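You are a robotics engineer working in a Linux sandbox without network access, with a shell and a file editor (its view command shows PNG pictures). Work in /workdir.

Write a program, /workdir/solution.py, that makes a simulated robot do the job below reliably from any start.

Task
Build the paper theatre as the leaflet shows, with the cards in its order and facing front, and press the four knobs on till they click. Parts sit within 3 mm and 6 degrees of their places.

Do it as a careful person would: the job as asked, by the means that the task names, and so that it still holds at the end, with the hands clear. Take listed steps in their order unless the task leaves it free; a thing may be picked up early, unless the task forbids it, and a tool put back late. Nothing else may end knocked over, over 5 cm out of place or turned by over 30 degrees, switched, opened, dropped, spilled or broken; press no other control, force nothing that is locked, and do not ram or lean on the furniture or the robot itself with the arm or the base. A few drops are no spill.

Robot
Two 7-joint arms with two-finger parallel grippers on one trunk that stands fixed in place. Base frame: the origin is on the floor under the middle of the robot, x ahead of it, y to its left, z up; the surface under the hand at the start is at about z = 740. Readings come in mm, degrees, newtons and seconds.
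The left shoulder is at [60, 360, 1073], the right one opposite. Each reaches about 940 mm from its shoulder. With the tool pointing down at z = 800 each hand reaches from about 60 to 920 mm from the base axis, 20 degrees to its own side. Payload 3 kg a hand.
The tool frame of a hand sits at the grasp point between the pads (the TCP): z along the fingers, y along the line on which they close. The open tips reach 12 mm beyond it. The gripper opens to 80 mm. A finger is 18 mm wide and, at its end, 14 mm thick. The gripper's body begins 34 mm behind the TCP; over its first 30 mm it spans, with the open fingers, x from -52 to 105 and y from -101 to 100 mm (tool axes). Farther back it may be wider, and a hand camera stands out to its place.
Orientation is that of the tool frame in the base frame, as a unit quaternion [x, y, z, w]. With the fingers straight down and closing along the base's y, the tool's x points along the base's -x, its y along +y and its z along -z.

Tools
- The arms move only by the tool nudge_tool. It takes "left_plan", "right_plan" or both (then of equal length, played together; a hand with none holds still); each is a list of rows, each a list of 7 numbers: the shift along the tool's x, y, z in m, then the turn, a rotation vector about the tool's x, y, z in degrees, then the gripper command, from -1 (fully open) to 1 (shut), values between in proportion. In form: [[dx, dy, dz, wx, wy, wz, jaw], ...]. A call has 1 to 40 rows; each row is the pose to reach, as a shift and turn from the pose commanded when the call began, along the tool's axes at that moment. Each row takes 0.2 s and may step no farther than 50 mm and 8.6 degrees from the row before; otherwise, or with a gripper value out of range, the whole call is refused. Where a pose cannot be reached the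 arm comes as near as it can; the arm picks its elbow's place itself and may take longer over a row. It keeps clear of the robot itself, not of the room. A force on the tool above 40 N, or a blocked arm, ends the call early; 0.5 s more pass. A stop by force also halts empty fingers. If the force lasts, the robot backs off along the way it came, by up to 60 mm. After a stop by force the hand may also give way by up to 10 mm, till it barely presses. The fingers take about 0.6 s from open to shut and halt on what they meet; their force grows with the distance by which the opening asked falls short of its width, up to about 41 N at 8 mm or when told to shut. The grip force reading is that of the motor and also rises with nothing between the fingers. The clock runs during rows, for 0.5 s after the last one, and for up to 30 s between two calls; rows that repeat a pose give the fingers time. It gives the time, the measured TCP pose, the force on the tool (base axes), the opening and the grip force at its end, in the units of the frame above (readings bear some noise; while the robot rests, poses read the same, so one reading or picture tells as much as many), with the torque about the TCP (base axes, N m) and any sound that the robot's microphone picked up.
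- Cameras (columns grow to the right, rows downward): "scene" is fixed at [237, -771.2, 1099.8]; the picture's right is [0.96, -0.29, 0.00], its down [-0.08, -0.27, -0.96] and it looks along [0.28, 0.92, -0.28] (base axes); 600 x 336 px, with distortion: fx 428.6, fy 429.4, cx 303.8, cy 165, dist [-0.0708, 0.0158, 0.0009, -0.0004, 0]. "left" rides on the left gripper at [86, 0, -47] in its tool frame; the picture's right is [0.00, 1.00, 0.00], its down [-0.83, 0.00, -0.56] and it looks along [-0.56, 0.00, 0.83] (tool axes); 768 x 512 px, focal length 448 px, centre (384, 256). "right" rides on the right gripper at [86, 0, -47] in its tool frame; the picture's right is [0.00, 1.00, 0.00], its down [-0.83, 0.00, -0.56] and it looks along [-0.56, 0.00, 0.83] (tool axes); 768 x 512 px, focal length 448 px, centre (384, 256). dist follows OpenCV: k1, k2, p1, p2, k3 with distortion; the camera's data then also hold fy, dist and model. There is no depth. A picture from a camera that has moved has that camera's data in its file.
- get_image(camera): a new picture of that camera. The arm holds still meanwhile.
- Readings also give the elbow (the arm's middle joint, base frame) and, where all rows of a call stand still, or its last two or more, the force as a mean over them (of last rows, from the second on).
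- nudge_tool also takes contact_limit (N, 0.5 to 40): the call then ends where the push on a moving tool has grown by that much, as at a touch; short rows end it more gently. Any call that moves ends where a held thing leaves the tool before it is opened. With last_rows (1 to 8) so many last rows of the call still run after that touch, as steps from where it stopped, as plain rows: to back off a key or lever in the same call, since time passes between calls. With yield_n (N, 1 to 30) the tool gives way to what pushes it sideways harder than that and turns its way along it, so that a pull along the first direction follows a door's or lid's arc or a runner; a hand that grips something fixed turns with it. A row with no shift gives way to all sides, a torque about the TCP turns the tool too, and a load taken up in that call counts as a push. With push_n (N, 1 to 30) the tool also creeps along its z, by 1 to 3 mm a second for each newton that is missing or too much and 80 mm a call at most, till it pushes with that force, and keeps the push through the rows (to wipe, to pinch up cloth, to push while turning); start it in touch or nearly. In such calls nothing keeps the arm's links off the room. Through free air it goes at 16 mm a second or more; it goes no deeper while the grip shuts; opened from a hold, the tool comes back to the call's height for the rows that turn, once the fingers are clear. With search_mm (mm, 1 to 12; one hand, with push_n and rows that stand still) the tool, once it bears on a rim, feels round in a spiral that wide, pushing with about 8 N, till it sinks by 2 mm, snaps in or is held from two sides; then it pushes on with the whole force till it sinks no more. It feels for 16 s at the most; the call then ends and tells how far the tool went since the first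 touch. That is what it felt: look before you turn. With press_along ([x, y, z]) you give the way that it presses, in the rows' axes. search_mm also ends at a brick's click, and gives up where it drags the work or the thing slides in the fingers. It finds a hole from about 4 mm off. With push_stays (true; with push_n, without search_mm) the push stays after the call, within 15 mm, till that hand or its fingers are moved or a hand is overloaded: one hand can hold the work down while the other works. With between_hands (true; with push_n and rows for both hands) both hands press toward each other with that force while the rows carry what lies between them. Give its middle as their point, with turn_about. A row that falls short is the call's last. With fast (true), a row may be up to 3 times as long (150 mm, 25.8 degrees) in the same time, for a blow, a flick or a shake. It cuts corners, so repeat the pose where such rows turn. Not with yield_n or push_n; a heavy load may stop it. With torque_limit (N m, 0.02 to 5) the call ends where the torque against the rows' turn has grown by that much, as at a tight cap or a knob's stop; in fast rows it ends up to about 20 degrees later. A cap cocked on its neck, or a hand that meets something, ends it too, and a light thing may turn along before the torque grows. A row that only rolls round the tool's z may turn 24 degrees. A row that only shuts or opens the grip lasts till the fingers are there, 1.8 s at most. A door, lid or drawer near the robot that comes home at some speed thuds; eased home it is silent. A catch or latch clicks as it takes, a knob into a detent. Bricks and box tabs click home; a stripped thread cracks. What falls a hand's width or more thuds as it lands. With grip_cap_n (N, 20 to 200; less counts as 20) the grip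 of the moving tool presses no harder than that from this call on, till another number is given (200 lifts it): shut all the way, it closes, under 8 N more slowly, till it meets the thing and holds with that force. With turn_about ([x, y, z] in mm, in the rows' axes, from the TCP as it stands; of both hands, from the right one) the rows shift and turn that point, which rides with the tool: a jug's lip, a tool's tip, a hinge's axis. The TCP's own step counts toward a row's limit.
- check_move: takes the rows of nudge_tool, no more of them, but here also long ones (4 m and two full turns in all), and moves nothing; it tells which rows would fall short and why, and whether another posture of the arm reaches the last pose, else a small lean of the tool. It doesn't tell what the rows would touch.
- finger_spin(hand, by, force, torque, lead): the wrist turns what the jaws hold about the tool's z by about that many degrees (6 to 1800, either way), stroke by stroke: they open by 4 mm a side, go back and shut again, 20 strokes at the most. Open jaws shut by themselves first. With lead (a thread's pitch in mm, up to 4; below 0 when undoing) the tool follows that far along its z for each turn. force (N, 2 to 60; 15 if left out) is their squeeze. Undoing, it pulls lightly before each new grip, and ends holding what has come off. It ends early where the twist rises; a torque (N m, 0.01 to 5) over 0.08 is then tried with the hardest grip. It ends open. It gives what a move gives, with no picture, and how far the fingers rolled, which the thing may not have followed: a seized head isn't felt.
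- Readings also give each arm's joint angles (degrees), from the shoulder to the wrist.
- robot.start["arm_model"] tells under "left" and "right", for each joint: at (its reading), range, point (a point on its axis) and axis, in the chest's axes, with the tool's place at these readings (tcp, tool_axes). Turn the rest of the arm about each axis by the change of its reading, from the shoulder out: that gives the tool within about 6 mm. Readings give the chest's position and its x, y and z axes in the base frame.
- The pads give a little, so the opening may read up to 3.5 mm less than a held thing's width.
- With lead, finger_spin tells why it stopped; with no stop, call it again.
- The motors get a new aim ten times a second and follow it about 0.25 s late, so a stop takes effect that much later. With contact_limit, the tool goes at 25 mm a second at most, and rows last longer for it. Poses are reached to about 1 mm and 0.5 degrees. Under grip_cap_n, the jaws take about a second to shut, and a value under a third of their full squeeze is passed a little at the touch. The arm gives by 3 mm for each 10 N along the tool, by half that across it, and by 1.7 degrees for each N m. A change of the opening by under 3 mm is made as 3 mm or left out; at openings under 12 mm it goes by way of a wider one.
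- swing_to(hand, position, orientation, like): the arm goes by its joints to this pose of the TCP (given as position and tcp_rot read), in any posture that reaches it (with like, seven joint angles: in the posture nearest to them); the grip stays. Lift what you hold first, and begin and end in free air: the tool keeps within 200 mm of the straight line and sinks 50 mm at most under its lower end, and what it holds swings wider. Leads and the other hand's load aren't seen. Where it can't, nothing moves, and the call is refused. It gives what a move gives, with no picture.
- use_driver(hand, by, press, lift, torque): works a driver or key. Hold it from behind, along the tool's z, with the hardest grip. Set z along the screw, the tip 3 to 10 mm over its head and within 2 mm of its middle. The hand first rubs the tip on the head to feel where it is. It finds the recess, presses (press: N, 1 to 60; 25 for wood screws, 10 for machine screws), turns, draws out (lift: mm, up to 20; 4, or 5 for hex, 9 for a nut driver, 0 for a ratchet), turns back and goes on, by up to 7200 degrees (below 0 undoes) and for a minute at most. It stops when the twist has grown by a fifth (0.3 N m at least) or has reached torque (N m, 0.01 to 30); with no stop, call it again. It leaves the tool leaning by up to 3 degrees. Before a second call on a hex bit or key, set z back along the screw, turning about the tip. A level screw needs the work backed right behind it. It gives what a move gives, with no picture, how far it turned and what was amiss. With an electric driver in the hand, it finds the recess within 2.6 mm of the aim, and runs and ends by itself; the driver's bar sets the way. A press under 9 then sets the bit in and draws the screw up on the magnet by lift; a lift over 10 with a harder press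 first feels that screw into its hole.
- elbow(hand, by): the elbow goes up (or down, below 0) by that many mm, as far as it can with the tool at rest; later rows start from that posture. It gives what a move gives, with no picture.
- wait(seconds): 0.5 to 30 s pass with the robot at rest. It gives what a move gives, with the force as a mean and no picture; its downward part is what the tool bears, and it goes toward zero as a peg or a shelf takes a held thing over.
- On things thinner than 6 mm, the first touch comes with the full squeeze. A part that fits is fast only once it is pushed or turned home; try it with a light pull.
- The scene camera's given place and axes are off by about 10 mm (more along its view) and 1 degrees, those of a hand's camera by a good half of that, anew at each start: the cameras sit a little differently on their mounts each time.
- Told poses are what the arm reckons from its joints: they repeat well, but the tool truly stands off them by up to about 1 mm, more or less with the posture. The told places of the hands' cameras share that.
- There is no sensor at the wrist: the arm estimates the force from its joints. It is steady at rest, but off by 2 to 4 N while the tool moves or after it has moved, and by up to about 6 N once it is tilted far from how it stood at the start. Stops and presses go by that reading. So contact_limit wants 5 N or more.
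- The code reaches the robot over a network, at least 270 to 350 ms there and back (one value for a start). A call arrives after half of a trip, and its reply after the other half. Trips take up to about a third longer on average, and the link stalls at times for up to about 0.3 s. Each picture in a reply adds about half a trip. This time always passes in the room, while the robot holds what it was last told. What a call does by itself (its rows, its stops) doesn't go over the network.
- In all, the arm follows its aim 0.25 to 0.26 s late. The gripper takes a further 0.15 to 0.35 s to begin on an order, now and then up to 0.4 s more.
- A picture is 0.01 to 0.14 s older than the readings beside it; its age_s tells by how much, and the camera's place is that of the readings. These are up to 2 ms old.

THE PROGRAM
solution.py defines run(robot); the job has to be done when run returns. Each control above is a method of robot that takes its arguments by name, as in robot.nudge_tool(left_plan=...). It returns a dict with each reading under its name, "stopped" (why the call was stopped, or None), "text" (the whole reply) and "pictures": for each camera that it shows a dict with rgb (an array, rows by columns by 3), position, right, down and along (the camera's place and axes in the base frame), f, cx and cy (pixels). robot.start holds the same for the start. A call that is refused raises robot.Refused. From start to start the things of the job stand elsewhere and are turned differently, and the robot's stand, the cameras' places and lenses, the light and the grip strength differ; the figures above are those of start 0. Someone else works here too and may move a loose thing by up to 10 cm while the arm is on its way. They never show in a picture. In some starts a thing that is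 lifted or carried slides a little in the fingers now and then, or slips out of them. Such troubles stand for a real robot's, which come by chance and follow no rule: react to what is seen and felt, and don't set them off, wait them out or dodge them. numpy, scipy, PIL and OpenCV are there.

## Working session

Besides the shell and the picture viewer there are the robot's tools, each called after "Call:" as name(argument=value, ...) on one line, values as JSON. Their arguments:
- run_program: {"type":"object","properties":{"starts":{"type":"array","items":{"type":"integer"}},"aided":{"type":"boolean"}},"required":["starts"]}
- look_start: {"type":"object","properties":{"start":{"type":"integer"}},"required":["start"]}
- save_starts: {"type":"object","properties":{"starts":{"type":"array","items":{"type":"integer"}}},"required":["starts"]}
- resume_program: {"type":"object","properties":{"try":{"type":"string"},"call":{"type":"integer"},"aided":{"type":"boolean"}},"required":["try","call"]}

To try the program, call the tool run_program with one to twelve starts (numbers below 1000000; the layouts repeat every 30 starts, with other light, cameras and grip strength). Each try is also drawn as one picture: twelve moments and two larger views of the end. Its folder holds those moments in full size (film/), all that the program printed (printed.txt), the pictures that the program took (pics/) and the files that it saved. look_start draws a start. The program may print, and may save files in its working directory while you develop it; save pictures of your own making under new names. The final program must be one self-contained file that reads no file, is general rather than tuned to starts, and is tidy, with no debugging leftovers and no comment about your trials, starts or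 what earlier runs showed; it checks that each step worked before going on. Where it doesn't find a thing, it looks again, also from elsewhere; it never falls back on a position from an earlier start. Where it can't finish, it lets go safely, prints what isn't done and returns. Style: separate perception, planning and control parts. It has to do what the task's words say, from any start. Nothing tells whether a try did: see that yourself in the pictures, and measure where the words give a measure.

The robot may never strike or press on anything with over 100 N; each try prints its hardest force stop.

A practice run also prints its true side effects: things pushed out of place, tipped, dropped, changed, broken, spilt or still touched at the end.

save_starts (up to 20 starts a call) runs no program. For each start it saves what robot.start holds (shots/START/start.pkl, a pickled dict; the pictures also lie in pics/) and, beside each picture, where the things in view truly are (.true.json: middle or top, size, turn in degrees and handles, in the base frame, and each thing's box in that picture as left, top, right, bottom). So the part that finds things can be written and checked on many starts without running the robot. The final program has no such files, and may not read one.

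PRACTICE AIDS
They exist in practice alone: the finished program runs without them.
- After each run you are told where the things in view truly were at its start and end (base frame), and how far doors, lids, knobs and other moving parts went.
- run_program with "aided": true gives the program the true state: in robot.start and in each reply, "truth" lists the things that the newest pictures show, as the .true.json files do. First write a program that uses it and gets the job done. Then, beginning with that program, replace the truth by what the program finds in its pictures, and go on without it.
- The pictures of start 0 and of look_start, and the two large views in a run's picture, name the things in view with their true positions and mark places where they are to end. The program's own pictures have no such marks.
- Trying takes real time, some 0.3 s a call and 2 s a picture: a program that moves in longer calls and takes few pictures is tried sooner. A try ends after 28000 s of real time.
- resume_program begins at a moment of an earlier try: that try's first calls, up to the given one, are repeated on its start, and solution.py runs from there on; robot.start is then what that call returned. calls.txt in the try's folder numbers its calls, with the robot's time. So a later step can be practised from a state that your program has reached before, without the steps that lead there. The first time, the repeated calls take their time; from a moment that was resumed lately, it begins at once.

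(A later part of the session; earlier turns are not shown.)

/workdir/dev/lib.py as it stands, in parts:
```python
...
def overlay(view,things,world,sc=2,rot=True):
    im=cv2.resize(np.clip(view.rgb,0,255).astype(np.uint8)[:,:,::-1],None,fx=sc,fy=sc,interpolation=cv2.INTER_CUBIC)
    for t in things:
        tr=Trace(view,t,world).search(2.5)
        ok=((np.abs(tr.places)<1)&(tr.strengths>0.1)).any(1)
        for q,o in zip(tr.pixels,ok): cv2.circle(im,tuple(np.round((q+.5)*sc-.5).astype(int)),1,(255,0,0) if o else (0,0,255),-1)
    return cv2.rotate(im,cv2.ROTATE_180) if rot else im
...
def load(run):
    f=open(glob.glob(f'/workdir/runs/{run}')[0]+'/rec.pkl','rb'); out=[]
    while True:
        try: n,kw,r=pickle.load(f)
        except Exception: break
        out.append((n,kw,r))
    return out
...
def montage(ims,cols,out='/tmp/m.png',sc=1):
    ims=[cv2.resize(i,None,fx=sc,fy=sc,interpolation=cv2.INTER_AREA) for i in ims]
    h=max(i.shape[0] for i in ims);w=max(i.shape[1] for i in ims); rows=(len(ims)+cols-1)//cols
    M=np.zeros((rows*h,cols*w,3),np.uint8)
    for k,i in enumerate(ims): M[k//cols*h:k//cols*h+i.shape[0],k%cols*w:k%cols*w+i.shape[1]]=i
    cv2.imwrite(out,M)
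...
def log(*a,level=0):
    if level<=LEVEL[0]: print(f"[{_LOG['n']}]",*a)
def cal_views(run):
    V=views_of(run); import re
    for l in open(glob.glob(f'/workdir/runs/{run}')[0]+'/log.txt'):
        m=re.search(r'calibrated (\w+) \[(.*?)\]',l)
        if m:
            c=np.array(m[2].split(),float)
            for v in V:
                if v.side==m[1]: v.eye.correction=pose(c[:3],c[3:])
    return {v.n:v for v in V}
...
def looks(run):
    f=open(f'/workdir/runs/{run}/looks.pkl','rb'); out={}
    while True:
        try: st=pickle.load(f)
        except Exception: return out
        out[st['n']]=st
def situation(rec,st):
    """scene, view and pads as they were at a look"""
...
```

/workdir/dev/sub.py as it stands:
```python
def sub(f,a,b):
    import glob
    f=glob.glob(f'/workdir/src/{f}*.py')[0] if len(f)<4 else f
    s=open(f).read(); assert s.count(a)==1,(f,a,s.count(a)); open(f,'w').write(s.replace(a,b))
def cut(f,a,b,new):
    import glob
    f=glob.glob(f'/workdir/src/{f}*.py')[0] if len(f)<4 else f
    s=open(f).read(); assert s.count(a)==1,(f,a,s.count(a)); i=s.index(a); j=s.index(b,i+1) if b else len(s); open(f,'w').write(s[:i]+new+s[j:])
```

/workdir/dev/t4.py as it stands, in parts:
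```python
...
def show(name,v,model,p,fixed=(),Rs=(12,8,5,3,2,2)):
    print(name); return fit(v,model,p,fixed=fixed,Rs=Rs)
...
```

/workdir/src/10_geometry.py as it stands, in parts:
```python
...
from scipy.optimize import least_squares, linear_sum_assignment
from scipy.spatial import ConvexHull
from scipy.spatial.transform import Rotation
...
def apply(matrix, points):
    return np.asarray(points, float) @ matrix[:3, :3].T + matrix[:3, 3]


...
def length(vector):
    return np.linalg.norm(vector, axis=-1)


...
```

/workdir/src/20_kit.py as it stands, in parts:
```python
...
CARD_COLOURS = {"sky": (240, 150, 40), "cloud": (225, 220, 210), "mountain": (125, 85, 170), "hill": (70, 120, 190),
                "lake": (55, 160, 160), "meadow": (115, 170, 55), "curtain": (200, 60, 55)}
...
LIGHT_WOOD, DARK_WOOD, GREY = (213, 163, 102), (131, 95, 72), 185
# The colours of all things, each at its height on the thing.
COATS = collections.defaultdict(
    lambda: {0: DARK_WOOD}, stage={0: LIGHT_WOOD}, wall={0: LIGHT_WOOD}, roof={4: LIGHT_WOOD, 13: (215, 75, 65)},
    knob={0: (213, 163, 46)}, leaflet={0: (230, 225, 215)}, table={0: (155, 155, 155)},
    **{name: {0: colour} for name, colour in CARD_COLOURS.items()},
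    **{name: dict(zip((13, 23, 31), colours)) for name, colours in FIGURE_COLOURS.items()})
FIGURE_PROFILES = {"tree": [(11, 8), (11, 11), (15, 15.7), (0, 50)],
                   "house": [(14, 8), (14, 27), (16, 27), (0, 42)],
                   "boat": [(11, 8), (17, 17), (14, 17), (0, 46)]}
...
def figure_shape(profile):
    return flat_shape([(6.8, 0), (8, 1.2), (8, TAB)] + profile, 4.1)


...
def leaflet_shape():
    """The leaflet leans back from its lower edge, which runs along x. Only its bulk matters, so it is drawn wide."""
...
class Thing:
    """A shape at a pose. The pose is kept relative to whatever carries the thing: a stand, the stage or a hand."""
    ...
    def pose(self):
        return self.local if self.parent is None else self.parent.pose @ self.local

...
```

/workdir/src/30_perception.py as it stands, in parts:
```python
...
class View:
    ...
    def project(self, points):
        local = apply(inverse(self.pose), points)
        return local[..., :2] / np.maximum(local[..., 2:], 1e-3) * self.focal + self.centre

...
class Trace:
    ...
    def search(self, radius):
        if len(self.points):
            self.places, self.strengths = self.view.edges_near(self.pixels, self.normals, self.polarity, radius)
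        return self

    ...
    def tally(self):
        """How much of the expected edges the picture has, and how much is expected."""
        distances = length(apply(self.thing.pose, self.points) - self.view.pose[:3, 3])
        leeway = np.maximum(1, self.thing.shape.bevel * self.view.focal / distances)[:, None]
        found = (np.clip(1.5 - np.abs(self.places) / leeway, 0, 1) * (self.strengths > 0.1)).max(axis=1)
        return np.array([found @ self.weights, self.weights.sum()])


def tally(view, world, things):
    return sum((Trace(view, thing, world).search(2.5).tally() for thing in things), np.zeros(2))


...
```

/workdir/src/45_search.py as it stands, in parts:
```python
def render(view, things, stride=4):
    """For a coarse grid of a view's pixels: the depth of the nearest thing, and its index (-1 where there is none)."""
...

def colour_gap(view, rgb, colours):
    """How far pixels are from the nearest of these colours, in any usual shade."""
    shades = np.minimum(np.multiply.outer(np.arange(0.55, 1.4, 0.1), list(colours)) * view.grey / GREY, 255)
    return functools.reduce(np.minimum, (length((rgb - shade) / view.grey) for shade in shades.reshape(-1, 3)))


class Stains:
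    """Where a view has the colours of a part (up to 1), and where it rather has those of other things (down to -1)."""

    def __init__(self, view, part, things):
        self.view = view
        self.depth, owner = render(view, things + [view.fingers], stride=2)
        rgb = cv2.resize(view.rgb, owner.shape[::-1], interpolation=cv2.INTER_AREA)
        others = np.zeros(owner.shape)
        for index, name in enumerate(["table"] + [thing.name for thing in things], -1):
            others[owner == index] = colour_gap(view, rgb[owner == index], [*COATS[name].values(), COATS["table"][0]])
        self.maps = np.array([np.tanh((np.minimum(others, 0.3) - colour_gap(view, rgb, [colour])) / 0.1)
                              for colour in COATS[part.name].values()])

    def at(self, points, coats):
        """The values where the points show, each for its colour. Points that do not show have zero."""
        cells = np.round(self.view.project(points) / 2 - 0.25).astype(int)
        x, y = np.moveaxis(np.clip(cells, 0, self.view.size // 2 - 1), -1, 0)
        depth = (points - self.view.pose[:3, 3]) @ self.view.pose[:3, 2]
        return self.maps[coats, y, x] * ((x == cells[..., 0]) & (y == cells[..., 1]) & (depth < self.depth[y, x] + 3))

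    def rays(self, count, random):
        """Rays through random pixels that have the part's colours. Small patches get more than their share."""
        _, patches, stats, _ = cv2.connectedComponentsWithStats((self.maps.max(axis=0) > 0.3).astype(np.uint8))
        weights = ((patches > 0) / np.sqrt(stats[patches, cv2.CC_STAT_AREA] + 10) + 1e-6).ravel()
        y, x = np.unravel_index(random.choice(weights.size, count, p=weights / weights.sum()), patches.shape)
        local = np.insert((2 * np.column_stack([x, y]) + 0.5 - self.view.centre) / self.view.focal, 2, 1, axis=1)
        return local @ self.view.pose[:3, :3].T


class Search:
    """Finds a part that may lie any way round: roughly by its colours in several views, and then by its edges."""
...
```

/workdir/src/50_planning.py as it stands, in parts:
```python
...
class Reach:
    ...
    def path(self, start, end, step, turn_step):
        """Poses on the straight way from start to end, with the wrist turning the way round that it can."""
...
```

Call:
run_program(starts=[0,2,3,4,9,12], aided=true)

```text
start 0: the program ran to its end; ended at 371 s after 175 calls; force stops 1, the hardest at 40 N; side effects: none; picture: runs/019_start0/film.png
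truly, at the start (base frame, mm): theatre stage middle [593.0, 35.0, 809.0], turned 140.0 degrees; side wall middle [638.0, -155.0, 801.0], turned -91.0 degrees; side wall middle [636.0, -225.0, 801.0], turned 89.0 degrees; sky card middle [699.0, 252.0, 795.0], turned -93.0 degrees; cloud card middle [493.0, 262.0, 795.0], turned -93.0 degrees; mountain card middle [617.0, 256.0, 795.0], turned -93.0 degrees; hill card middle [450.0, 265.0, 795.0], turned -93.0 degrees; lake card middle [576.0, 258.0, 795.0], turned -93.0 degrees; meadow card middle [657.0, 254.0, 795.0], turned -93.0 degrees; curtain card middle [535.0, 260.0, 795.0], turned -93.0 degrees; theatre roof middle [469.0, -206.0, 760.0], turned -75.0 degrees; tree figure middle [383.0, 8.0, 771.0], turned -104.0 degrees; house figure middle [411.0, 114.0, 767.0], turned -104.0 degrees; boat figure middle [397.0, 61.0, 769.0], turned -104.0 degrees; roof knob middle [348.0, -110.0, 759.0], turned -96.0 degrees; roof knob middle [343.0, -155.0, 759.0], turned -96.0 degrees
truly, at the end (base frame, mm): theatre stage middle [594.0, 35.0, 809.0], turned 140.0 degrees; side wall middle [638.0, -147.0, 801.0], turned -92.0 degrees; side wall middle [633.0, -175.0, 809.0], turned 77.0 degrees; sky card middle [699.0, 252.0, 795.0], turned -93.0 degrees; cloud card middle [495.0, 93.0, 778.0], turned -172.0 degrees; mountain card middle [620.0, 256.0, 795.0], turned -93.0 degrees; hill card middle [450.0, 265.0, 795.0], turned -93.0 degrees; lake card middle [599.0, 219.0, 805.0], turned -82.0 degrees; meadow card middle [657.0, 254.0, 795.0], turned -93.0 degrees; curtain card middle [535.0, 260.0, 795.0], turned -93.0 degrees; theatre roof middle [469.0, -206.0, 760.0], turned -75.0 degrees; tree figure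 middle [383.0, 8.0, 771.0], turned -104.0 degrees; house figure middle [410.0, 115.0, 767.0], turned -104.0 degrees; boat figure middle [397.0, 61.0, 769.0], turned -104.0 degrees; roof knob middle [428.0, -62.0, 749.0], turned -58.0 degrees; roof knob middle [343.0, -155.0, 759.0], turned -96.0 degrees
Not done: tree, house, boat, wall, wall, sky, cloud, mountain, hill, lake, meadow, curtain, roof, knob, knob, knob, knob
real 381 cpu 21

start 2: the program ran to its end; ended at 393 s after 186 calls; force stops 0; side effects: none; picture: runs/019_start2/film.png
truly, at the start (base frame, mm): theatre stage middle [796.0, -21.0, 809.0], turned -85.0 degrees; side wall middle [837.0, -215.0, 801.0], turned -99.0 degrees; side wall middle [825.0, -284.0, 801.0], turned 81.0 degrees; sky card middle [872.0, 247.0, 795.0], turned -81.0 degrees; cloud card middle [668.0, 215.0, 795.0], turned -81.0 degrees; mountain card middle [791.0, 234.0, 795.0], turned -81.0 degrees; hill card middle [627.0, 208.0, 795.0], turned -81.0 degrees; lake card middle [751.0, 228.0, 795.0], turned -81.0 degrees; meadow card middle [831.0, 241.0, 795.0], turned -81.0 degrees; curtain card middle [710.0, 221.0, 795.0], turned -81.0 degrees; theatre roof middle [659.0, -233.0, 760.0], turned -89.0 degrees; tree figure middle [552.0, -30.0, 771.0], turned -109.0 degrees; house figure middle [588.0, 74.0, 767.0], turned -109.0 degrees; boat figure middle [570.0, 22.0, 769.0], turned -109.0 degrees; roof knob middle [560.0, -138.0, 759.0], turned -98.0 degrees; roof knob middle [553.0, -183.0, 759.0], turned -98.0 degrees
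truly, at the end (base frame, mm): theatre stage middle [796.0, -21.0, 809.0], turned -85.0 degrees; side wall middle [838.0, -212.0, 801.0], turned -99.0 degrees; side wall middle [589.0, -235.0, 764.0], turned -12.0 degrees; sky card middle [872.0, 247.0, 795.0], turned -81.0 degrees; cloud card middle [668.0, 215.0, 795.0], turned -81.0 degrees; mountain card middle [813.0, 237.0, 800.0], turned -81.0 degrees; hill card middle [627.0, 208.0, 795.0], turned -81.0 degrees; lake card middle [751.0, 228.0, 795.0], turned -81.0 degrees; meadow card middle [835.0, 243.0, 795.0], turned -81.0 degrees; curtain card middle [710.0, 221.0, 795.0], turned -81.0 degrees; theatre roof middle [656.0, -234.0, 760.0], turned -88.0 degrees; tree figure middle [685.0, 29.0, 742.0], turned 147.0 degrees; house figure middle [648.0, 45.0, 742.0], turned -117.0 degrees; boat figure middle [570.0, 22.0, 769.0], turned -110.0 degrees; roof knob middle [571.0, -62.0, 749.0], turned -144.0 degrees; roof knob middle [552.0, -184.0, 759.0], turned -99.0 degrees
Not done: tree, house, boat, wall, wall, sky, cloud, mountain, hill, lake, meadow, curtain, roof, knob, knob, knob, knob
real 396 cpu 20

start 3: the program ran to its end; ended at 437 s after 205 calls; force stops 0; side effects: none; picture: runs/019_start3/film.png
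truly, at the start (base frame, mm): theatre stage middle [667.0, 25.0, 809.0], turned 99.0 degrees; side wall middle [796.0, -194.0, 801.0], turned -107.0 degrees; side wall middle [777.0, -261.0, 801.0], turned 73.0 degrees; sky card middle [748.0, 248.0, 795.0], turned -92.0 degrees; cloud card middle [542.0, 255.0, 795.0], turned -92.0 degrees; mountain card middle [666.0, 251.0, 795.0], turned -92.0 degrees; hill card middle [500.0, 256.0, 795.0], turned -92.0 degrees; lake card middle [625.0, 252.0, 795.0], turned -92.0 degrees; meadow card middle [706.0, 250.0, 795.0], turned -92.0 degrees; curtain card middle [584.0, 254.0, 795.0], turned -92.0 degrees; theatre roof middle [620.0, -205.0, 760.0], turned -87.0 degrees; tree figure middle [528.0, -48.0, 771.0], turned -75.0 degrees; house figure middle [499.0, 58.0, 767.0], turned -75.0 degrees; boat figure middle [514.0, 5.0, 769.0], turned -75.0 degrees; roof knob middle [503.0, -166.0, 759.0], turned -95.0 degrees; roof knob middle [499.0, -210.0, 759.0], turned -95.0 degrees
truly, at the end (base frame, mm): theatre stage middle [667.0, 25.0, 809.0], turned 99.0 degrees; side wall middle [797.0, -193.0, 801.0], turned -106.0 degrees; side wall middle [777.0, -260.0, 801.0], turned 74.0 degrees; sky card middle [748.0, 248.0, 795.0], turned -92.0 degrees; cloud card middle [542.0, 255.0, 795.0], turned -92.0 degrees; mountain card middle [666.0, 251.0, 795.0], turned -92.0 degrees; hill card middle [500.0, 256.0, 795.0], turned -92.0 degrees; lake card middle [627.0, 254.0, 795.0], turned -92.0 degrees; meadow card middle [706.0, 250.0, 795.0], turned -92.0 degrees; curtain card middle [608.0, 219.0, 805.0], turned -78.0 degrees; theatre roof middle [620.0, -205.0, 760.0], turned -87.0 degrees; tree figure middle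 [549.0, 19.0, 742.0], turned 176.0 degrees; house figure middle [499.0, 58.0, 767.0], turned -75.0 degrees; boat figure middle [544.0, 35.0, 746.0], turned -172.0 degrees; roof knob middle [503.0, -166.0, 759.0], turned -95.0 degrees; roof knob middle [499.0, -211.0, 759.0], turned -95.0 degrees
Not done: tree, house, boat, wall, wall, sky, cloud, mountain, hill, lake, meadow, curtain, roof, knob, knob, knob, knob
real 438 cpu 26

start 4: the program ran to its end; ended at 428 s after 202 calls; force stops 0; side effects: none; picture: runs/019_start4/film.png
truly, at the start (base frame, mm): theatre stage middle [600.0, -116.0, 809.0], turned -89.0 degrees; side wall middle [678.0, -353.0, 801.0], turned -105.0 degrees; side wall middle [660.0, -421.0, 801.0], turned 75.0 degrees; sky card middle [678.0, 121.0, 795.0], turned -81.0 degrees; cloud card middle [474.0, 89.0, 795.0], turned -81.0 degrees; mountain card middle [596.0, 108.0, 795.0], turned -81.0 degrees; hill card middle [432.0, 82.0, 795.0], turned -81.0 degrees; lake card middle [557.0, 102.0, 795.0], turned -81.0 degrees; meadow card middle [636.0, 115.0, 795.0], turned -81.0 degrees; curtain card middle [515.0, 95.0, 795.0], turned -81.0 degrees; theatre roof middle [499.0, -333.0, 760.0], turned -89.0 degrees; tree figure middle [457.0, -151.0, 771.0], turned -74.0 degrees; house figure middle [427.0, -45.0, 767.0], turned -74.0 degrees; boat figure middle [442.0, -98.0, 769.0], turned -74.0 degrees; roof knob middle [395.0, -263.0, 759.0], turned -86.0 degrees; roof knob middle [398.0, -308.0, 759.0], turned -86.0 degrees
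truly, at the end (base frame, mm): theatre stage middle [600.0, -116.0, 809.0], turned -89.0 degrees; side wall middle [680.0, -345.0, 801.0], turned -105.0 degrees; side wall middle [671.0, -371.0, 807.0], turned 75.0 degrees; sky card middle [678.0, 121.0, 795.0], turned -81.0 degrees; cloud card middle [474.0, 89.0, 795.0], turned -81.0 degrees; mountain card middle [599.0, 109.0, 795.0], turned -81.0 degrees; hill card middle [432.0, 82.0, 795.0], turned -81.0 degrees; lake card middle [591.0, 22.0, 802.0], turned -80.0 degrees; meadow card middle [636.0, 115.0, 795.0], turned -81.0 degrees; curtain card middle [516.0, 95.0, 795.0], turned -81.0 degrees; theatre roof middle [499.0, -333.0, 760.0], turned -89.0 degrees; tree figure middle [484.0, -145.0, 753.0], turned -74.0 degrees; house figure middle [428.0, -45.0, 767.0], turned -73.0 degrees; boat figure middle [443.0, -98.0, 769.0], turned -74.0 degrees; roof knob middle [443.0, -228.0, 749.0], turned -89.0 degrees; roof knob middle [398.0, -308.0, 759.0], turned -86.0 degrees
Not done: tree, house, boat, wall, wall, sky, cloud, mountain, hill, lake, meadow, curtain, roof, knob, knob, knob, knob
real 445 cpu 22

start 9: the program ran to its end; ended at 410 s after 202 calls; force stops 0; side effects: none; picture: runs/019_start9/film.png
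truly, at the start (base frame, mm): theatre stage middle [618.0, 5.0, 809.0], turned -89.0 degrees; side wall middle [712.0, -257.0, 801.0], turned -94.0 degrees; side wall middle [707.0, -326.0, 801.0], turned 86.0 degrees; sky card middle [733.0, 242.0, 795.0], turned -89.0 degrees; cloud card middle [527.0, 238.0, 795.0], turned -89.0 degrees; mountain card middle [651.0, 240.0, 795.0], turned -89.0 degrees; hill card middle [485.0, 237.0, 795.0], turned -89.0 degrees; lake card middle [611.0, 239.0, 795.0], turned -89.0 degrees; meadow card middle [691.0, 241.0, 795.0], turned -89.0 degrees; curtain card middle [569.0, 238.0, 795.0], turned -89.0 degrees; theatre roof middle [558.0, -263.0, 760.0], turned -95.0 degrees; tree figure middle [474.0, 3.0, 771.0], turned -85.0 degrees; house figure middle [465.0, 113.0, 767.0], turned -85.0 degrees; boat figure middle [470.0, 58.0, 769.0], turned -85.0 degrees; roof knob middle [436.0, -163.0, 759.0], turned -86.0 degrees; roof knob middle [439.0, -208.0, 759.0], turned -86.0 degrees
truly, at the end (base frame, mm): theatre stage middle [618.0, 6.0, 809.0], turned -88.0 degrees; side wall middle [712.0, -257.0, 801.0], turned -94.0 degrees; side wall middle [683.0, -132.0, 756.0], turned 97.0 degrees; sky card middle [733.0, 242.0, 795.0], turned -89.0 degrees; cloud card middle [524.0, 237.0, 795.0], turned -89.0 degrees; mountain card middle [651.0, 240.0, 795.0], turned -89.0 degrees; hill card middle [537.0, 102.0, 794.0], turned 152.0 degrees; lake card middle [611.0, 239.0, 795.0], turned -89.0 degrees; meadow card middle [691.0, 241.0, 795.0], turned -89.0 degrees; curtain card middle [570.0, 238.0, 795.0], turned -89.0 degrees; theatre roof middle [558.0, -263.0, 760.0], turned -95.0 degrees; tree figure middle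 [487.0, -57.0, 750.0], turned 100.0 degrees; house figure middle [465.0, 113.0, 767.0], turned -85.0 degrees; boat figure middle [420.0, 136.0, 742.0], turned 156.0 degrees; roof knob middle [442.0, -253.0, 759.0], turned -86.0 degrees; roof knob middle [445.0, -298.0, 759.0], turned -86.0 degrees
Not done: tree, house, boat, wall, wall, sky, cloud, mountain, hill, lake, meadow, curtain, roof, knob, knob, knob, knob
real 419 cpu 23

start 12: the program ran to its end; ended at 433 s after 201 calls; force stops 0; side effects: none; picture: runs/019_start12/film.png
truly, at the start (base frame, mm): theatre stage middle [603.0, 34.0, 809.0], turned -123.0 degrees; side wall middle [660.0, -150.0, 801.0], turned -90.0 degrees; side wall middle [659.0, -219.0, 801.0], turned 90.0 degrees; sky card middle [682.0, 258.0, 795.0], turned -97.0 degrees; cloud card middle [477.0, 283.0, 795.0], turned -97.0 degrees; mountain card middle [600.0, 268.0, 795.0], turned -97.0 degrees; hill card middle [435.0, 288.0, 795.0], turned -97.0 degrees; lake card middle [560.0, 273.0, 795.0], turned -97.0 degrees; meadow card middle [640.0, 263.0, 795.0], turned -97.0 degrees; curtain card middle [519.0, 278.0, 795.0], turned -97.0 degrees; theatre roof middle [502.0, -241.0, 760.0], turned -102.0 degrees; tree figure middle [421.0, -31.0, 771.0], turned -60.0 degrees; house figure middle [366.0, 64.0, 767.0], turned -60.0 degrees; boat figure middle [393.0, 17.0, 769.0], turned -60.0 degrees; roof knob middle [367.0, -154.0, 759.0], turned -90.0 degrees; roof knob middle [367.0, -199.0, 759.0], turned -90.0 degrees
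truly, at the end (base frame, mm): theatre stage middle [603.0, 35.0, 809.0], turned -123.0 degrees; side wall middle [660.0, -150.0, 801.0], turned -90.0 degrees; side wall middle [643.0, -99.0, 799.0], turned 94.0 degrees; sky card middle [682.0, 258.0, 795.0], turned -97.0 degrees; cloud card middle [474.0, 283.0, 795.0], turned -97.0 degrees; mountain card middle [600.0, 268.0, 795.0], turned -97.0 degrees; hill card middle [515.0, 229.0, 846.0], turned -90.0 degrees; lake card middle [561.0, 272.0, 795.0], turned -97.0 degrees; meadow card middle [640.0, 263.0, 795.0], turned -97.0 degrees; curtain card middle [519.0, 278.0, 795.0], turned -97.0 degrees; theatre roof middle [502.0, -241.0, 760.0], turned -102.0 degrees; tree figure middle [421.0, -31.0, 771.0], turned -59.0 degrees; house figure middle [453.0, 52.0, 761.0], turned -53.0 degrees; boat figure middle [458.0, 23.0, 763.0], turned -64.0 degrees; roof knob middle [452.0, -87.0, 749.0], turned -100.0 degrees; roof knob middle [367.0, -199.0, 759.0], turned -90.0 degrees
Not done: tree, house, boat, wall, wall, sky, cloud, mountain, hill, lake, meadow, curtain, roof, knob, knob, knob, knob
real 446 cpu 25
```

```bash
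cd /workdir/dev
cat > t38.py <<'E'
from lib import *
import re
ims=[]
for d in sorted(glob.glob('/workdir/runs/019*')):
    run=os.path.basename(d); rec=None
    for m in re.finditer(r'DROP (\w+) (\d+) (\d+) (\d+) (.*)',open(d+'/log.txt').read()):
        name,n0,n1,n2,T=m[1],int(m[2]),int(m[3]),int(m[4]),eval(m[5]); tag=run[9:]+name
        if not T or sys.argv[1:] and not any(re.search(a,tag) for a in sys.argv[1:]): continue
        if rec is None: rec=load(run); L=looks(run); st=pickle.load(open(glob.glob(d+'/state*')[0],'rb'))
        out=[]
        for a,b in ((n0,n1),(n1,n2+1)):
            S=[situation(rec,L[n]) for n in L if a<n<b]
            if not S: continue
            sc=S[0][0]; V=[s[1] for s in S]; sc.leaflet=Thing('leaflet',leaflet_shape(),st['leaflet'])
            kind='figure' if name in FIGURE_PROFILES else 'card' if name in CARD_COLOURS else name
            part=Thing(kind,figure_shape(FIGURE_PROFILES[name]) if kind=='figure' else globals()[kind+'_shape'](),name=name)
            t=time.time(); share=Search(sc,part,V).run()
            out.append(f'{len(V)}v {share:.2f} err {length(apply(part.pose,part.shape.middle)-T[0][0]):.0f} tilt {np.degrees(np.arccos(part.pose[2,2])):.0f} {time.time()-t:.0f}s')
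        print(tag,T[0][2],'|',' | '.join(out),flush=True)
        v=max(V,key=lambda v:tally(v,sc.things+[part],[part])[1]); im=overlay(v,[part],sc.things+[part],rot=False)
        c=v.project(np.array(T[0][0]))*2; r=330 if kind in('card','wall') else 110
        im=cv2.resize(cv2.getRectSubPix(im,(2*r,2*r),tuple(map(float,c))),(260,260),interpolation=cv2.INTER_AREA)[::-1,::-1].copy(); cv2.putText(im,tag,(3,16),0,.6,(0,0,255),2); ims.append(im)
montage(ims,6)
E
python3 t38.py
```

```text
[0]    LOCATED knob [428.25 -62.78 743.93] up [-0.06  0.05 -1.  ] top towards [0.07 0.03] [13.7  0.9]
[0]    LOCATED knob [427.56 -62.63 749.42] up [ 0.05 -0.03  1.  ] top towards [-0.05  0.  ] [15.82  0.94]
0knob 0 | 4v 0.90 err 5 tilt 175 3s | 4v 0.94 err 1 tilt 3 2s
[0]    LOCATED house [756.51  -7.25 773.65] up [-0.96  0.17  0.22] top towards [-0.58 -0.79] [3.89 0.68]
[0]    LOCATED house [ 652.28 -136.94  765.27] up [0.15 0.75 0.65] top towards [0.24 0.72] [1.83 0.81]
0house 0 | 4v 0.68 err 367 tilt 77 3s | 4v 0.81 err 349 tilt 50 3s
[0]    LOCATED wall [ 841.84 -116.77  782.96] up [-0.43  0.82  0.37] top towards [-0.89  0.26] [2.51 0.5 ]
[0]    LOCATED wall [ 643.55 -158.36  805.32] up [ 0.19  0.39 -0.9 ] top towards [ 0.15 -0.4 ] [-1.59  0.43]
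0wall 7 | 4v 0.50 err 207 tilt 68 3s | 4v 0.43 err 13 tilt 154 4s
[0]    LOCATED lake [844.14  -3.35 767.14] up [ 0.08 -0.98 -0.16] top towards [ 0.42 -0.89] [1.31 0.51]
[0]    LOCATED lake [542.82 272.64 745.87] up [-0.07  1.   -0.07] top towards [ 1.   -0.03] [1.26 0.  ]
0lake 18 | 4v 0.51 err 332 tilt 99 3s | 4v 0.00 err 98 tilt 94 2s
[0]    LOCATED cloud [500.22 103.61 748.85] up [ 0.03 -1.    0.02] top towards [-0.34  0.94] [-3.    0.32]
[0]    LOCATED cloud [494.29  92.98 777.67] up [-0.57 -0.82 -0.  ] top towards [ 0.14 -0.99] [33.76  0.97]
0cloud 90 | 4v 0.32 err 31 tilt 89 3s | 4v 0.97 err 1 tilt 90 3s
[0]    LOCATED knob [451.41 -87.04 743.82] up [-0.02 -0.08 -1.  ] top towards [-0.01 -0.08] [13.67  0.89]
[0]    LOCATED knob [451.24 -86.49 749.4 ] up [-0.01  0.02  1.  ] top towards [-0.01 -0.02] [14.23  0.9 ]
12knob 0 | 4v 0.89 err 5 tilt 175 2s | 4v 0.90 err 1 tilt 1 2s
[0]    LOCATED house [775.2  -68.41 767.98] up [-0.69 -0.58  0.43] top towards [ 0.04 -0.9 ] [6.6  0.64]
[0]    LOCATED house [775.25 -62.35 769.73] up [-0.57  0.53 -0.63] top towards [-0.35  0.69] [2.84 0.55]
12house 3 | 4v 0.64 err 344 tilt 65 3s | 4v 0.55 err 342 tilt 129 2s
[0]    LOCATED boat [779.73 121.69 757.72] up [-0.88  0.45 -0.17] top towards [-0.98  0.05] [2.67 0.68]
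[0]    LOCATED boat [766.98 236.92 757.46] up [0.29 0.34 0.89] top towards [0.27 0.37] [0.72 0.  ]
12boat 0 | 4v 0.68 err 337 tilt 100 3s | 4v 0.00 err 376 tilt 27 3s
[0]    LOCATED wall [ 825.6  -106.25  817.12] up [-0.65  0.67 -0.34] top towards [-0.6   0.73] [-5.64  0.31]
[0]    LOCATED wall [ 643.7  -123.12  764.59] up [ 0.11  0.92 -0.38] top towards [ 0.2 -0.9] [-10.67   0.22]
12wall 39 | 4v 0.31 err 184 tilt 110 4s | 4v 0.22 err 42 tilt 112 4s
[0]    LOCATED cloud [512.66 570.91 801.15] up [0.93 0.37 0.07] top towards [ 1.   -0.04] [2.55 0.53]
[0]    LOCATED cloud [400.58 -43.27 800.95] up [0.24 0.1  0.97] top towards [-0.25  0.07] [-0.17  0.3 ]
12cloud 4 | 4v 0.53 err 291 tilt 86 2s | 4v 0.30 err 334 tilt 15 2s
[0]    LOCATED hill [527.18 276.92 745.28] up [ 0.05 -1.    0.04] top towards [-0.92  0.4 ] [0.83 0.  ]
[0]    LOCATED hill [545.71 281.17 801.37] up [ 0.04 -0.25  0.97] top towards [-0.04  0.25] [-6.48  0.  ]
12hill 90 | 4v 0.00 err 112 tilt 88 3s | 4v 0.00 err 75 tilt 14 3s
[0]    LOCATED knob [572.75 -63.76 749.11] up [-0.02  0.81 -0.59] top towards [-0.78 -0.2 ] [15.6   0.86]
[0]    LOCATED knob [572.42 -62.93 748.46] up [ 0.34 -0.67 -0.66] top towards [-0.74 -0.09] [16.89  0.86]
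2knob 130 | 4v 0.86 err 2 tilt 126 2s | 4v 0.86 err 2 tilt 131 2s
[0]    LOCATED house [ 977.14 -138.39  774.19] up [-0.71 -0.31  0.63] top towards [-0.69  0.35] [2.46 0.69]
[0]    LOCATED house [ 843.6  -206.65  773.77] up [ 0.11  0.36 -0.93] top towards [-0.36  0.1 ] [1.56 0.6 ]
2house 90 | 4v 0.69 err 378 tilt 51 3s | 4v 0.60 err 320 tilt 158 3s
[0]    LOCATED tree [276.95 231.09 789.05] up [-0.6   0.41 -0.69] top towards [-0.18 -0.7 ] [-3.11  0.11]
[0]    LOCATED tree [300.19  73.01 765.85] up [-0.89  0.44  0.1 ] top towards [-0.4  -0.91] [0.23 0.17]
2tree 90 | 4v 0.11 err 458 tilt 134 3s | 4v 0.17 err 388 tilt 84 3s
[0]    LOCATED wall [355.46 -28.51 823.53] up [ 0.09  0.3  -0.95] top towards [0.31 0.06] [0.63 0.36]
2wall 86 | 4v 0.36 err 317 tilt 162 3s
[0]    LOCATED meadow [807.13  19.86 746.61] up [ 0.02  0.99 -0.14] top towards [-0.07  0.99] [3.59 0.84]
[0]    LOCATED meadow [781.19 226.81 747.4 ] up [-0.08 -1.   -0.01] top towards [ 0.32 -0.95] [0.26 0.  ]
2meadow 1 | 4v 0.84 err 229 tilt 98 3s | 4v 0.00 err 71 tilt 91 2s
[0]    LOCATED mountain [783.3  227.93 751.14] up [ 0.03 -1.   -0.02] top towards [-0.98 -0.19] [1.02 0.  ]
[0]    LOCATED mountain [815.59 236.94 799.08] up [0.01 0.48 0.88] top towards [0.48 0.07] [15.72  0.68]
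2mountain 28 | 4v 0.00 err 58 tilt 91 2s | 4v 0.68 err 3 tilt 29 3s
[0]    LOCATED knob [ 497.86 -209.12  754.68] up [ 0.02  0.04 -1.  ] top towards [-0.01  0.05] [11.95  0.88]
[0]    LOCATED knob [ 498.01 -209.15  754.87] up [-0.    0.01 -1.  ] top towards [0.01 0.01] [13.46  0.87]
3knob 0 | 4v 0.88 err 5 tilt 177 2s | 4v 0.87 err 5 tilt 179 3s
[0]    LOCATED tree [ 269.17 -185.32  786.92] up [ 0.56  0.38 -0.73] top towards [-0.25  0.63] [-0.86  0.22]
[0]    LOCATED tree [532.66   0.23 746.18] up [-0.38  0.92  0.09] top towards [-0.18 -0.98] [3.74 0.55]
3tree 108 | 4v 0.22 err 338 tilt 137 3s | 4v 0.55 err 17 tilt 85 3s
[0]    LOCATED boat [892.33 210.74 775.05] up [0.42 0.08 0.9 ] top towards [-0.32  0.29] [3.52 0.71]
[0]    LOCATED boat [ 531.65 -375.46  771.41] up [-0.04 -0.   -1.  ] top towards [-0.04 -0.01] [0.83 0.6 ]
3boat 95 | 4v 0.71 err 391 tilt 26 3s | 4v 0.60 err 411 tilt 178 2s
[0]    LOCATED wall [942.91  -5.63 804.44] up [-0.52  0.85  0.03] top towards [0.47 0.88] [-3.66  0.35]
[0]    LOCATED wall [913.95  -9.55 816.11] up [-0.34 -0.08  0.94] top towards [-0.28 -0.21] [-1.19  0.38]
3wall 3 | 4v 0.35 err 304 tilt 88 3s | 4v 0.38 err 286 tilt 20 3s
[0]    LOCATED lake [958.78  74.81 769.1 ] up [-0.04  0.99 -0.12] top towards [ 0.22 -0.97] [0.87 0.5 ]
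[0]    LOCATED lake [940.92 119.28 811.29] up [0.75 0.49 0.45] top towards [-0.56 -0.7 ] [1.4 0. ]
3lake 4 | 4v 0.50 err 383 tilt 97 2s | 4v 0.00 err 348 tilt 63 2s
[0]    LOCATED curtain [ 866.19 -324.99  818.46] up [ 0.25 -0.01 -0.97] top towards [-0.22 -0.11] [-0.06  0.  ]
[0]    LOCATED curtain [ 764.1  -349.11  807.46] up [ 0.   -0.02  1.  ] top towards [-0.02  0.01] [1.04 0.67]
3curtain 16 | 4v 0.00 err 602 tilt 166 2s | 4v 0.67 err 589 tilt 1 2s
[0]    LOCATED knob [ 442.76 -230.61  743.28] up [-0.05  0.05 -1.  ] top towards [0.05 0.05] [15.81  0.92]
[0]    LOCATED knob [ 442.64 -230.42  744.43] up [-0.02  0.01 -1.  ] top towards [0.03 0.01] [14.4   0.88]
4knob 0 | 4v 0.92 err 6 tilt 176 2s | 4v 0.88 err 5 tilt 178 2s
[0]    LOCATED tree [ 330.74 -497.79  768.87] up [ 0.4   0.06 -0.91] top towards [-0.4   0.09] [0.79 0.36]
[0]    LOCATED tree [ 484.64 -146.46  752.46] up [-0.   -0.89  0.46] top towards [-0.85 -0.24] [21.29  0.92]
4tree 63 | 4v 0.36 err 385 tilt 156 2s | 4v 0.92 err 2 tilt 62 3s
[0]    LOCATED house [ 798.26 -380.79  772.38] up [-0.68 -0.03  0.74] top towards [ 0.17 -0.66] [3.78 0.67]
[0]    LOCATED house [ 777.23 -264.92  773.89] up [-0.81  0.55  0.2 ] top towards [-0.39 -0.9 ] [3.2  0.77]
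4house 0 | 4v 0.67 err 500 tilt 43 3s | 4v 0.77 err 413 tilt 79 3s
[0]    LOCATED wall [ 834.74 -374.32  800.11] up [-0.23  0.61 -0.75] top towards [-0.12  0.65] [-1.87  0.43]
[0]    LOCATED wall [ 832.42 -388.51  784.63] up [-0.51  0.76 -0.41] top towards [0.39 0.83] [-5.51  0.33]
4wall 7 | 4v 0.43 err 158 tilt 139 4s | 4v 0.33 err 159 tilt 114 4s
[0]    LOCATED curtain [720.18 476.81 774.35] up [-0.32 -0.92 -0.23] top towards [ 0.16 -0.96] [0.92 0.  ]
[0]    LOCATED curtain [ 673.09 -366.07  819.  ] up [0.93 0.36 0.03] top towards [-0.95  0.3 ] [1.98 0.82]
4curtain 4 | 4v 0.00 err 433 tilt 103 2s | 4v 0.82 err 488 tilt 88 2s
[0]    LOCATED lake [ 860.06 -234.74  781.33] up [ 0.22 -0.96  0.19] top towards [ 0.91 -0.37] [1.75 0.  ]
[0]    LOCATED lake [605.74 104.13 749.42] up [ 0.04 -1.   -0.05] top towards [0.99 0.11] [1.77 0.  ]
4lake 28 | 4v 0.00 err 372 tilt 79 2s | 4v 0.00 err 99 tilt 93 2s
[0]    LOCATED knob [524.43 -78.48 744.61] up [-0.05  0.12 -0.99] top towards [0.08 0.1 ] [13.38  0.88]
[0]    LOCATED knob [524.17 -78.73 744.48] up [-0.02  0.04 -1.  ] top towards [-0.01  0.04] [14.38  0.83]
9knob 0 | 4v 0.88 err 5 tilt 173 2s | 4v 0.83 err 5 tilt 177 2s
[0]    LOCATED boat [864.37  71.75 755.62] up [0.57 0.42 0.71] top towards [0.11 0.7 ] [1.13 0.  ]
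[0]    LOCATED boat [ 276.88 -195.61  759.1 ] up [ 0.77  0.61 -0.19] top towards [-0.48  0.85] [0.79 0.64]
9boat 90 | 4v 0.00 err 449 tilt 45 3s | 4v 0.64 err 362 tilt 101 3s
[0]    LOCATED tree [880.59  93.25 768.75] up [-0.11 -0.93 -0.36] top towards [-0.93  0.07] [1.24 0.  ]
[0]    LOCATED tree [255.28 141.01 771.91] up [-0.82  0.51 -0.25] top towards [-0.6  -0.76] [-0.91  0.2 ]
9tree 114 | 4v 0.00 err 422 tilt 111 3s | 4v 0.20 err 306 tilt 105 3s
[0]    LOCATED wall [922.66 -43.64 792.1 ] up [0.19 0.86 0.47] top towards [0.7  0.54] [-3.86  0.32]
[0]    LOCATED wall [ 681.43 -131.37  755.93] up [0.04 0.99 0.16] top towards [0.15 0.98] [25.21  0.86]
9wall 81 | 4v 0.32 err 258 tilt 62 4s | 4v 0.86 err 2 tilt 81 4s
[0]    LOCATED curtain [936.14  99.18 789.55] up [-0.09  0.98  0.15] top towards [-0.98  0.15] [0.6 0. ]
[0]    LOCATED curtain [896.71 106.17 807.42] up [-0.96  0.17 -0.24] top towards [0.4  0.88] [0.82 0.  ]
9curtain 4 | 4v 0.00 err 392 tilt 81 2s | 4v 0.00 err 353 tilt 104 2s
[0]    LOCATED hill [534.99 102.6  793.68] up [0.64 0.73 0.24] top towards [-0.62 -0.74] [28.49  0.88]
[0]    LOCATED hill [540.05  84.27 750.27] up [-0.02 -0.97 -0.26] top towards [0.62 0.74] [-1.45  0.41]
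9hill 76 | 4v 0.88 err 2 tilt 76 2s | 4v 0.41 err 47 tilt 105 2s
```

View /tmp/m.png

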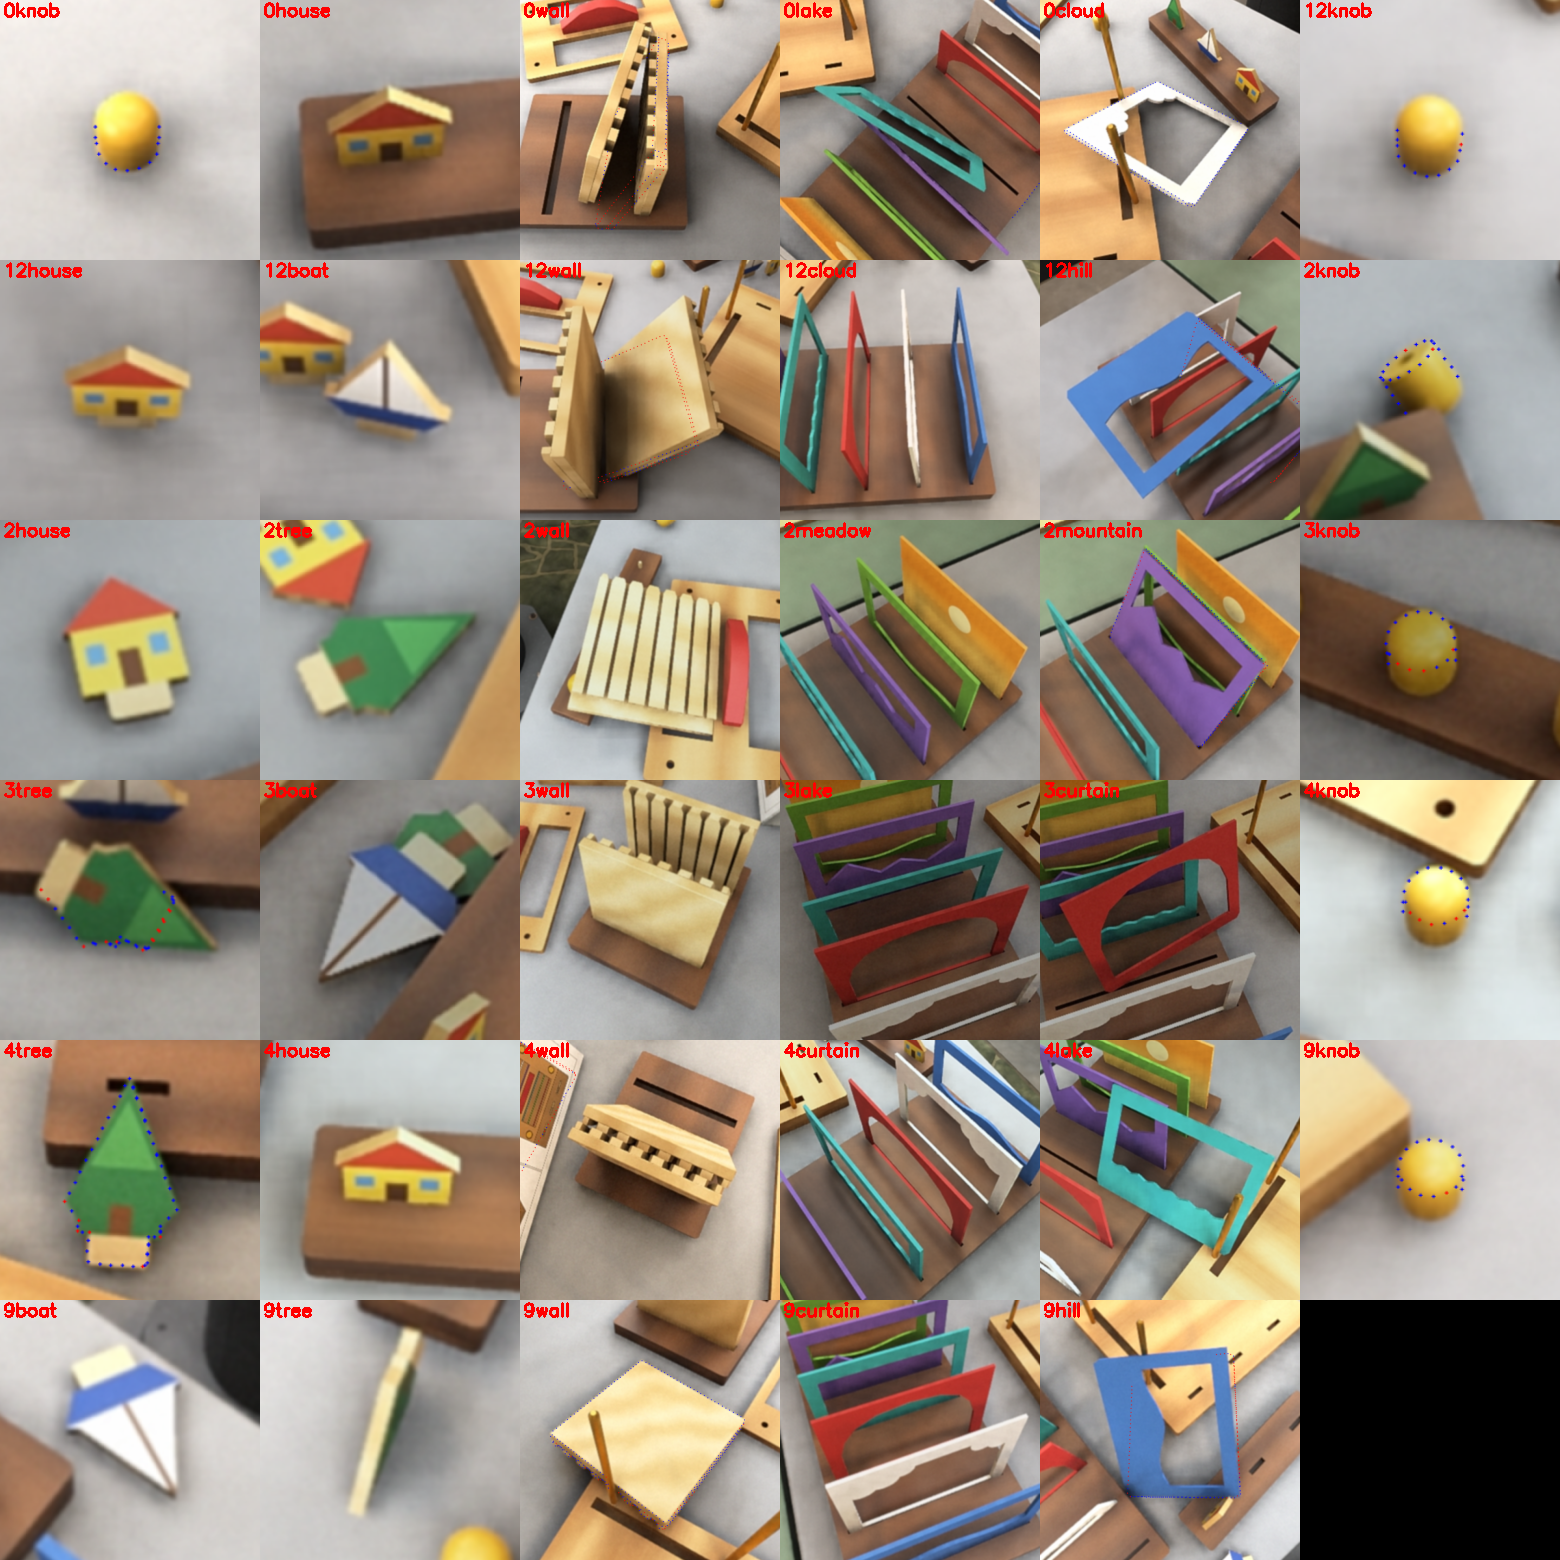

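```bash
cd /workdir/dev; cat > /tmp/e.py <<'E'
from sub import *
cut('45','def colour_gap','    def rays','''def colour_gap(view, rgb, colours):
    """How far pixels are from the nearest of these colours, in any usual light."""
    shades = [shade * (np.array(colour) + gloss).clip(0) * view.grey / GREY
              for colour in colours for gloss in (-12, 0, 15, 30) for shade in np.arange(0.3, 1.8, 0.04)]
    return KDTree(np.minimum(shades, 255) / view.grey).query(rgb / view.grey)[0] / (0.2 + length(rgb / view.grey))


class Stains:
    """Where a view has the colours of a part (up to 1), and where it rather has those of other things (down to -1)."""

    def __init__(self, view, part, things):
        self.view = view
        self.depth, owner = render(view, things + [view.fingers], stride=2)
        rgb = cv2.resize(view.rgb, owner.shape[::-1], interpolation=cv2.INTER_AREA)
        others = length(rgb / view.grey - (rgb / view.grey).mean(axis=2, keepdims=True).clip(0, 1.08)) / (0.2 + length(rgb / view.grey))
        for index, thing in enumerate(things + [view.fingers]):
            mask = owner == index
            gap = colour_gap(view, rgb[mask], COATS[thing.name].values()) if thing.name in COATS else 0
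            others[mask] = np.minimum(others[mask], gap)
        others = np.clip(others - 0.02, 0, 0.12)
        gaps = np.array([colour_gap(view, rgb, [colour]) for colour in COATS[part.name].values()]).clip(0.02) - 0.02
        self.sharp = self.maps = np.clip(2 * (others - gaps) / (others + gaps + 0.03), -1, 1)

    def blur(self, pixels):
        self.maps = np.array([np.maximum(sharp, 4 * cv2.GaussianBlur(sharp.clip(0), (0, 0), pixels / 2) ** 0.5 - 1).clip(max=1)
                              for sharp in self.sharp]) if pixels > 3 else self.sharp

    def at(self, points, coats):
        """The values at the points, each for its colour. Nothing speaks against points that cannot show."""
        cells = np.round(self.view.project(points) / 2 - 0.25).astype(int)
        x, y = np.moveaxis(np.clip(cells, 0, self.view.size // 2 - 1), -1, 0)
        hidden = (points - self.view.pose[:3, 3]) @ self.view.pose[:3, 2] > self.depth[y, x] + 3
        return np.maximum(self.maps[coats, y, x], hidden - 1.0) * ((x == cells[..., 0]) & (y == cells[..., 1]))

''')
sub('45','self.maps.max(axis=0) > 0.3','self.sharp.max(axis=0) > 0.5')
sub('10','import ConvexHull','import ConvexHull, KDTree')
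cut('20','COATS = coll','    **{name: {0: colour}','''COATS = dict(
    stage={0: LIGHT_WOOD}, wall={0: LIGHT_WOOD}, roof={4: LIGHT_WOOD, 13: (215, 75, 65)}, knob={0: (213, 163, 40)},
    **dict.fromkeys(("card rack", "wall stand", "knob strip", "figure stand"), {0: DARK_WOOD}),
''')
sub('t38.py',"        out=[]\n","        out=[]; LEVEL[0]=int(os.environ.get('LV',-1))\n")
sub('t38.py',"share=Search(sc,part,V).run()","se=Search(sc,part,V); share=se.run() if not os.environ.get('MAP') else 0")
sub('t38.py',"        v=max(V","""        if os.environ.get('MAP'):
            ims.append(np.hstack([cv2.resize(V[1].rgb[:,:,::-1],None,fx=.5,fy=.5),np.dstack([127.5*(1+se.stains[1].sharp.max(0))]*3)]).clip(0,255).astype(np.uint8)[::-1,::-1]); continue
        v=max(V""")
sub('t38.py',"montage(ims,6)","montage(ims,2,sc=.8) if os.environ.get('MAP') else montage(ims,6)")
E
PYTHONPATH=. python3 /tmp/e.py; MAP=1 python3 t38.py ^0lake 12wall ^2tree 3boat 4house 3curtain 9knob 12cloud > /dev/null
```

```text
(no output)
```

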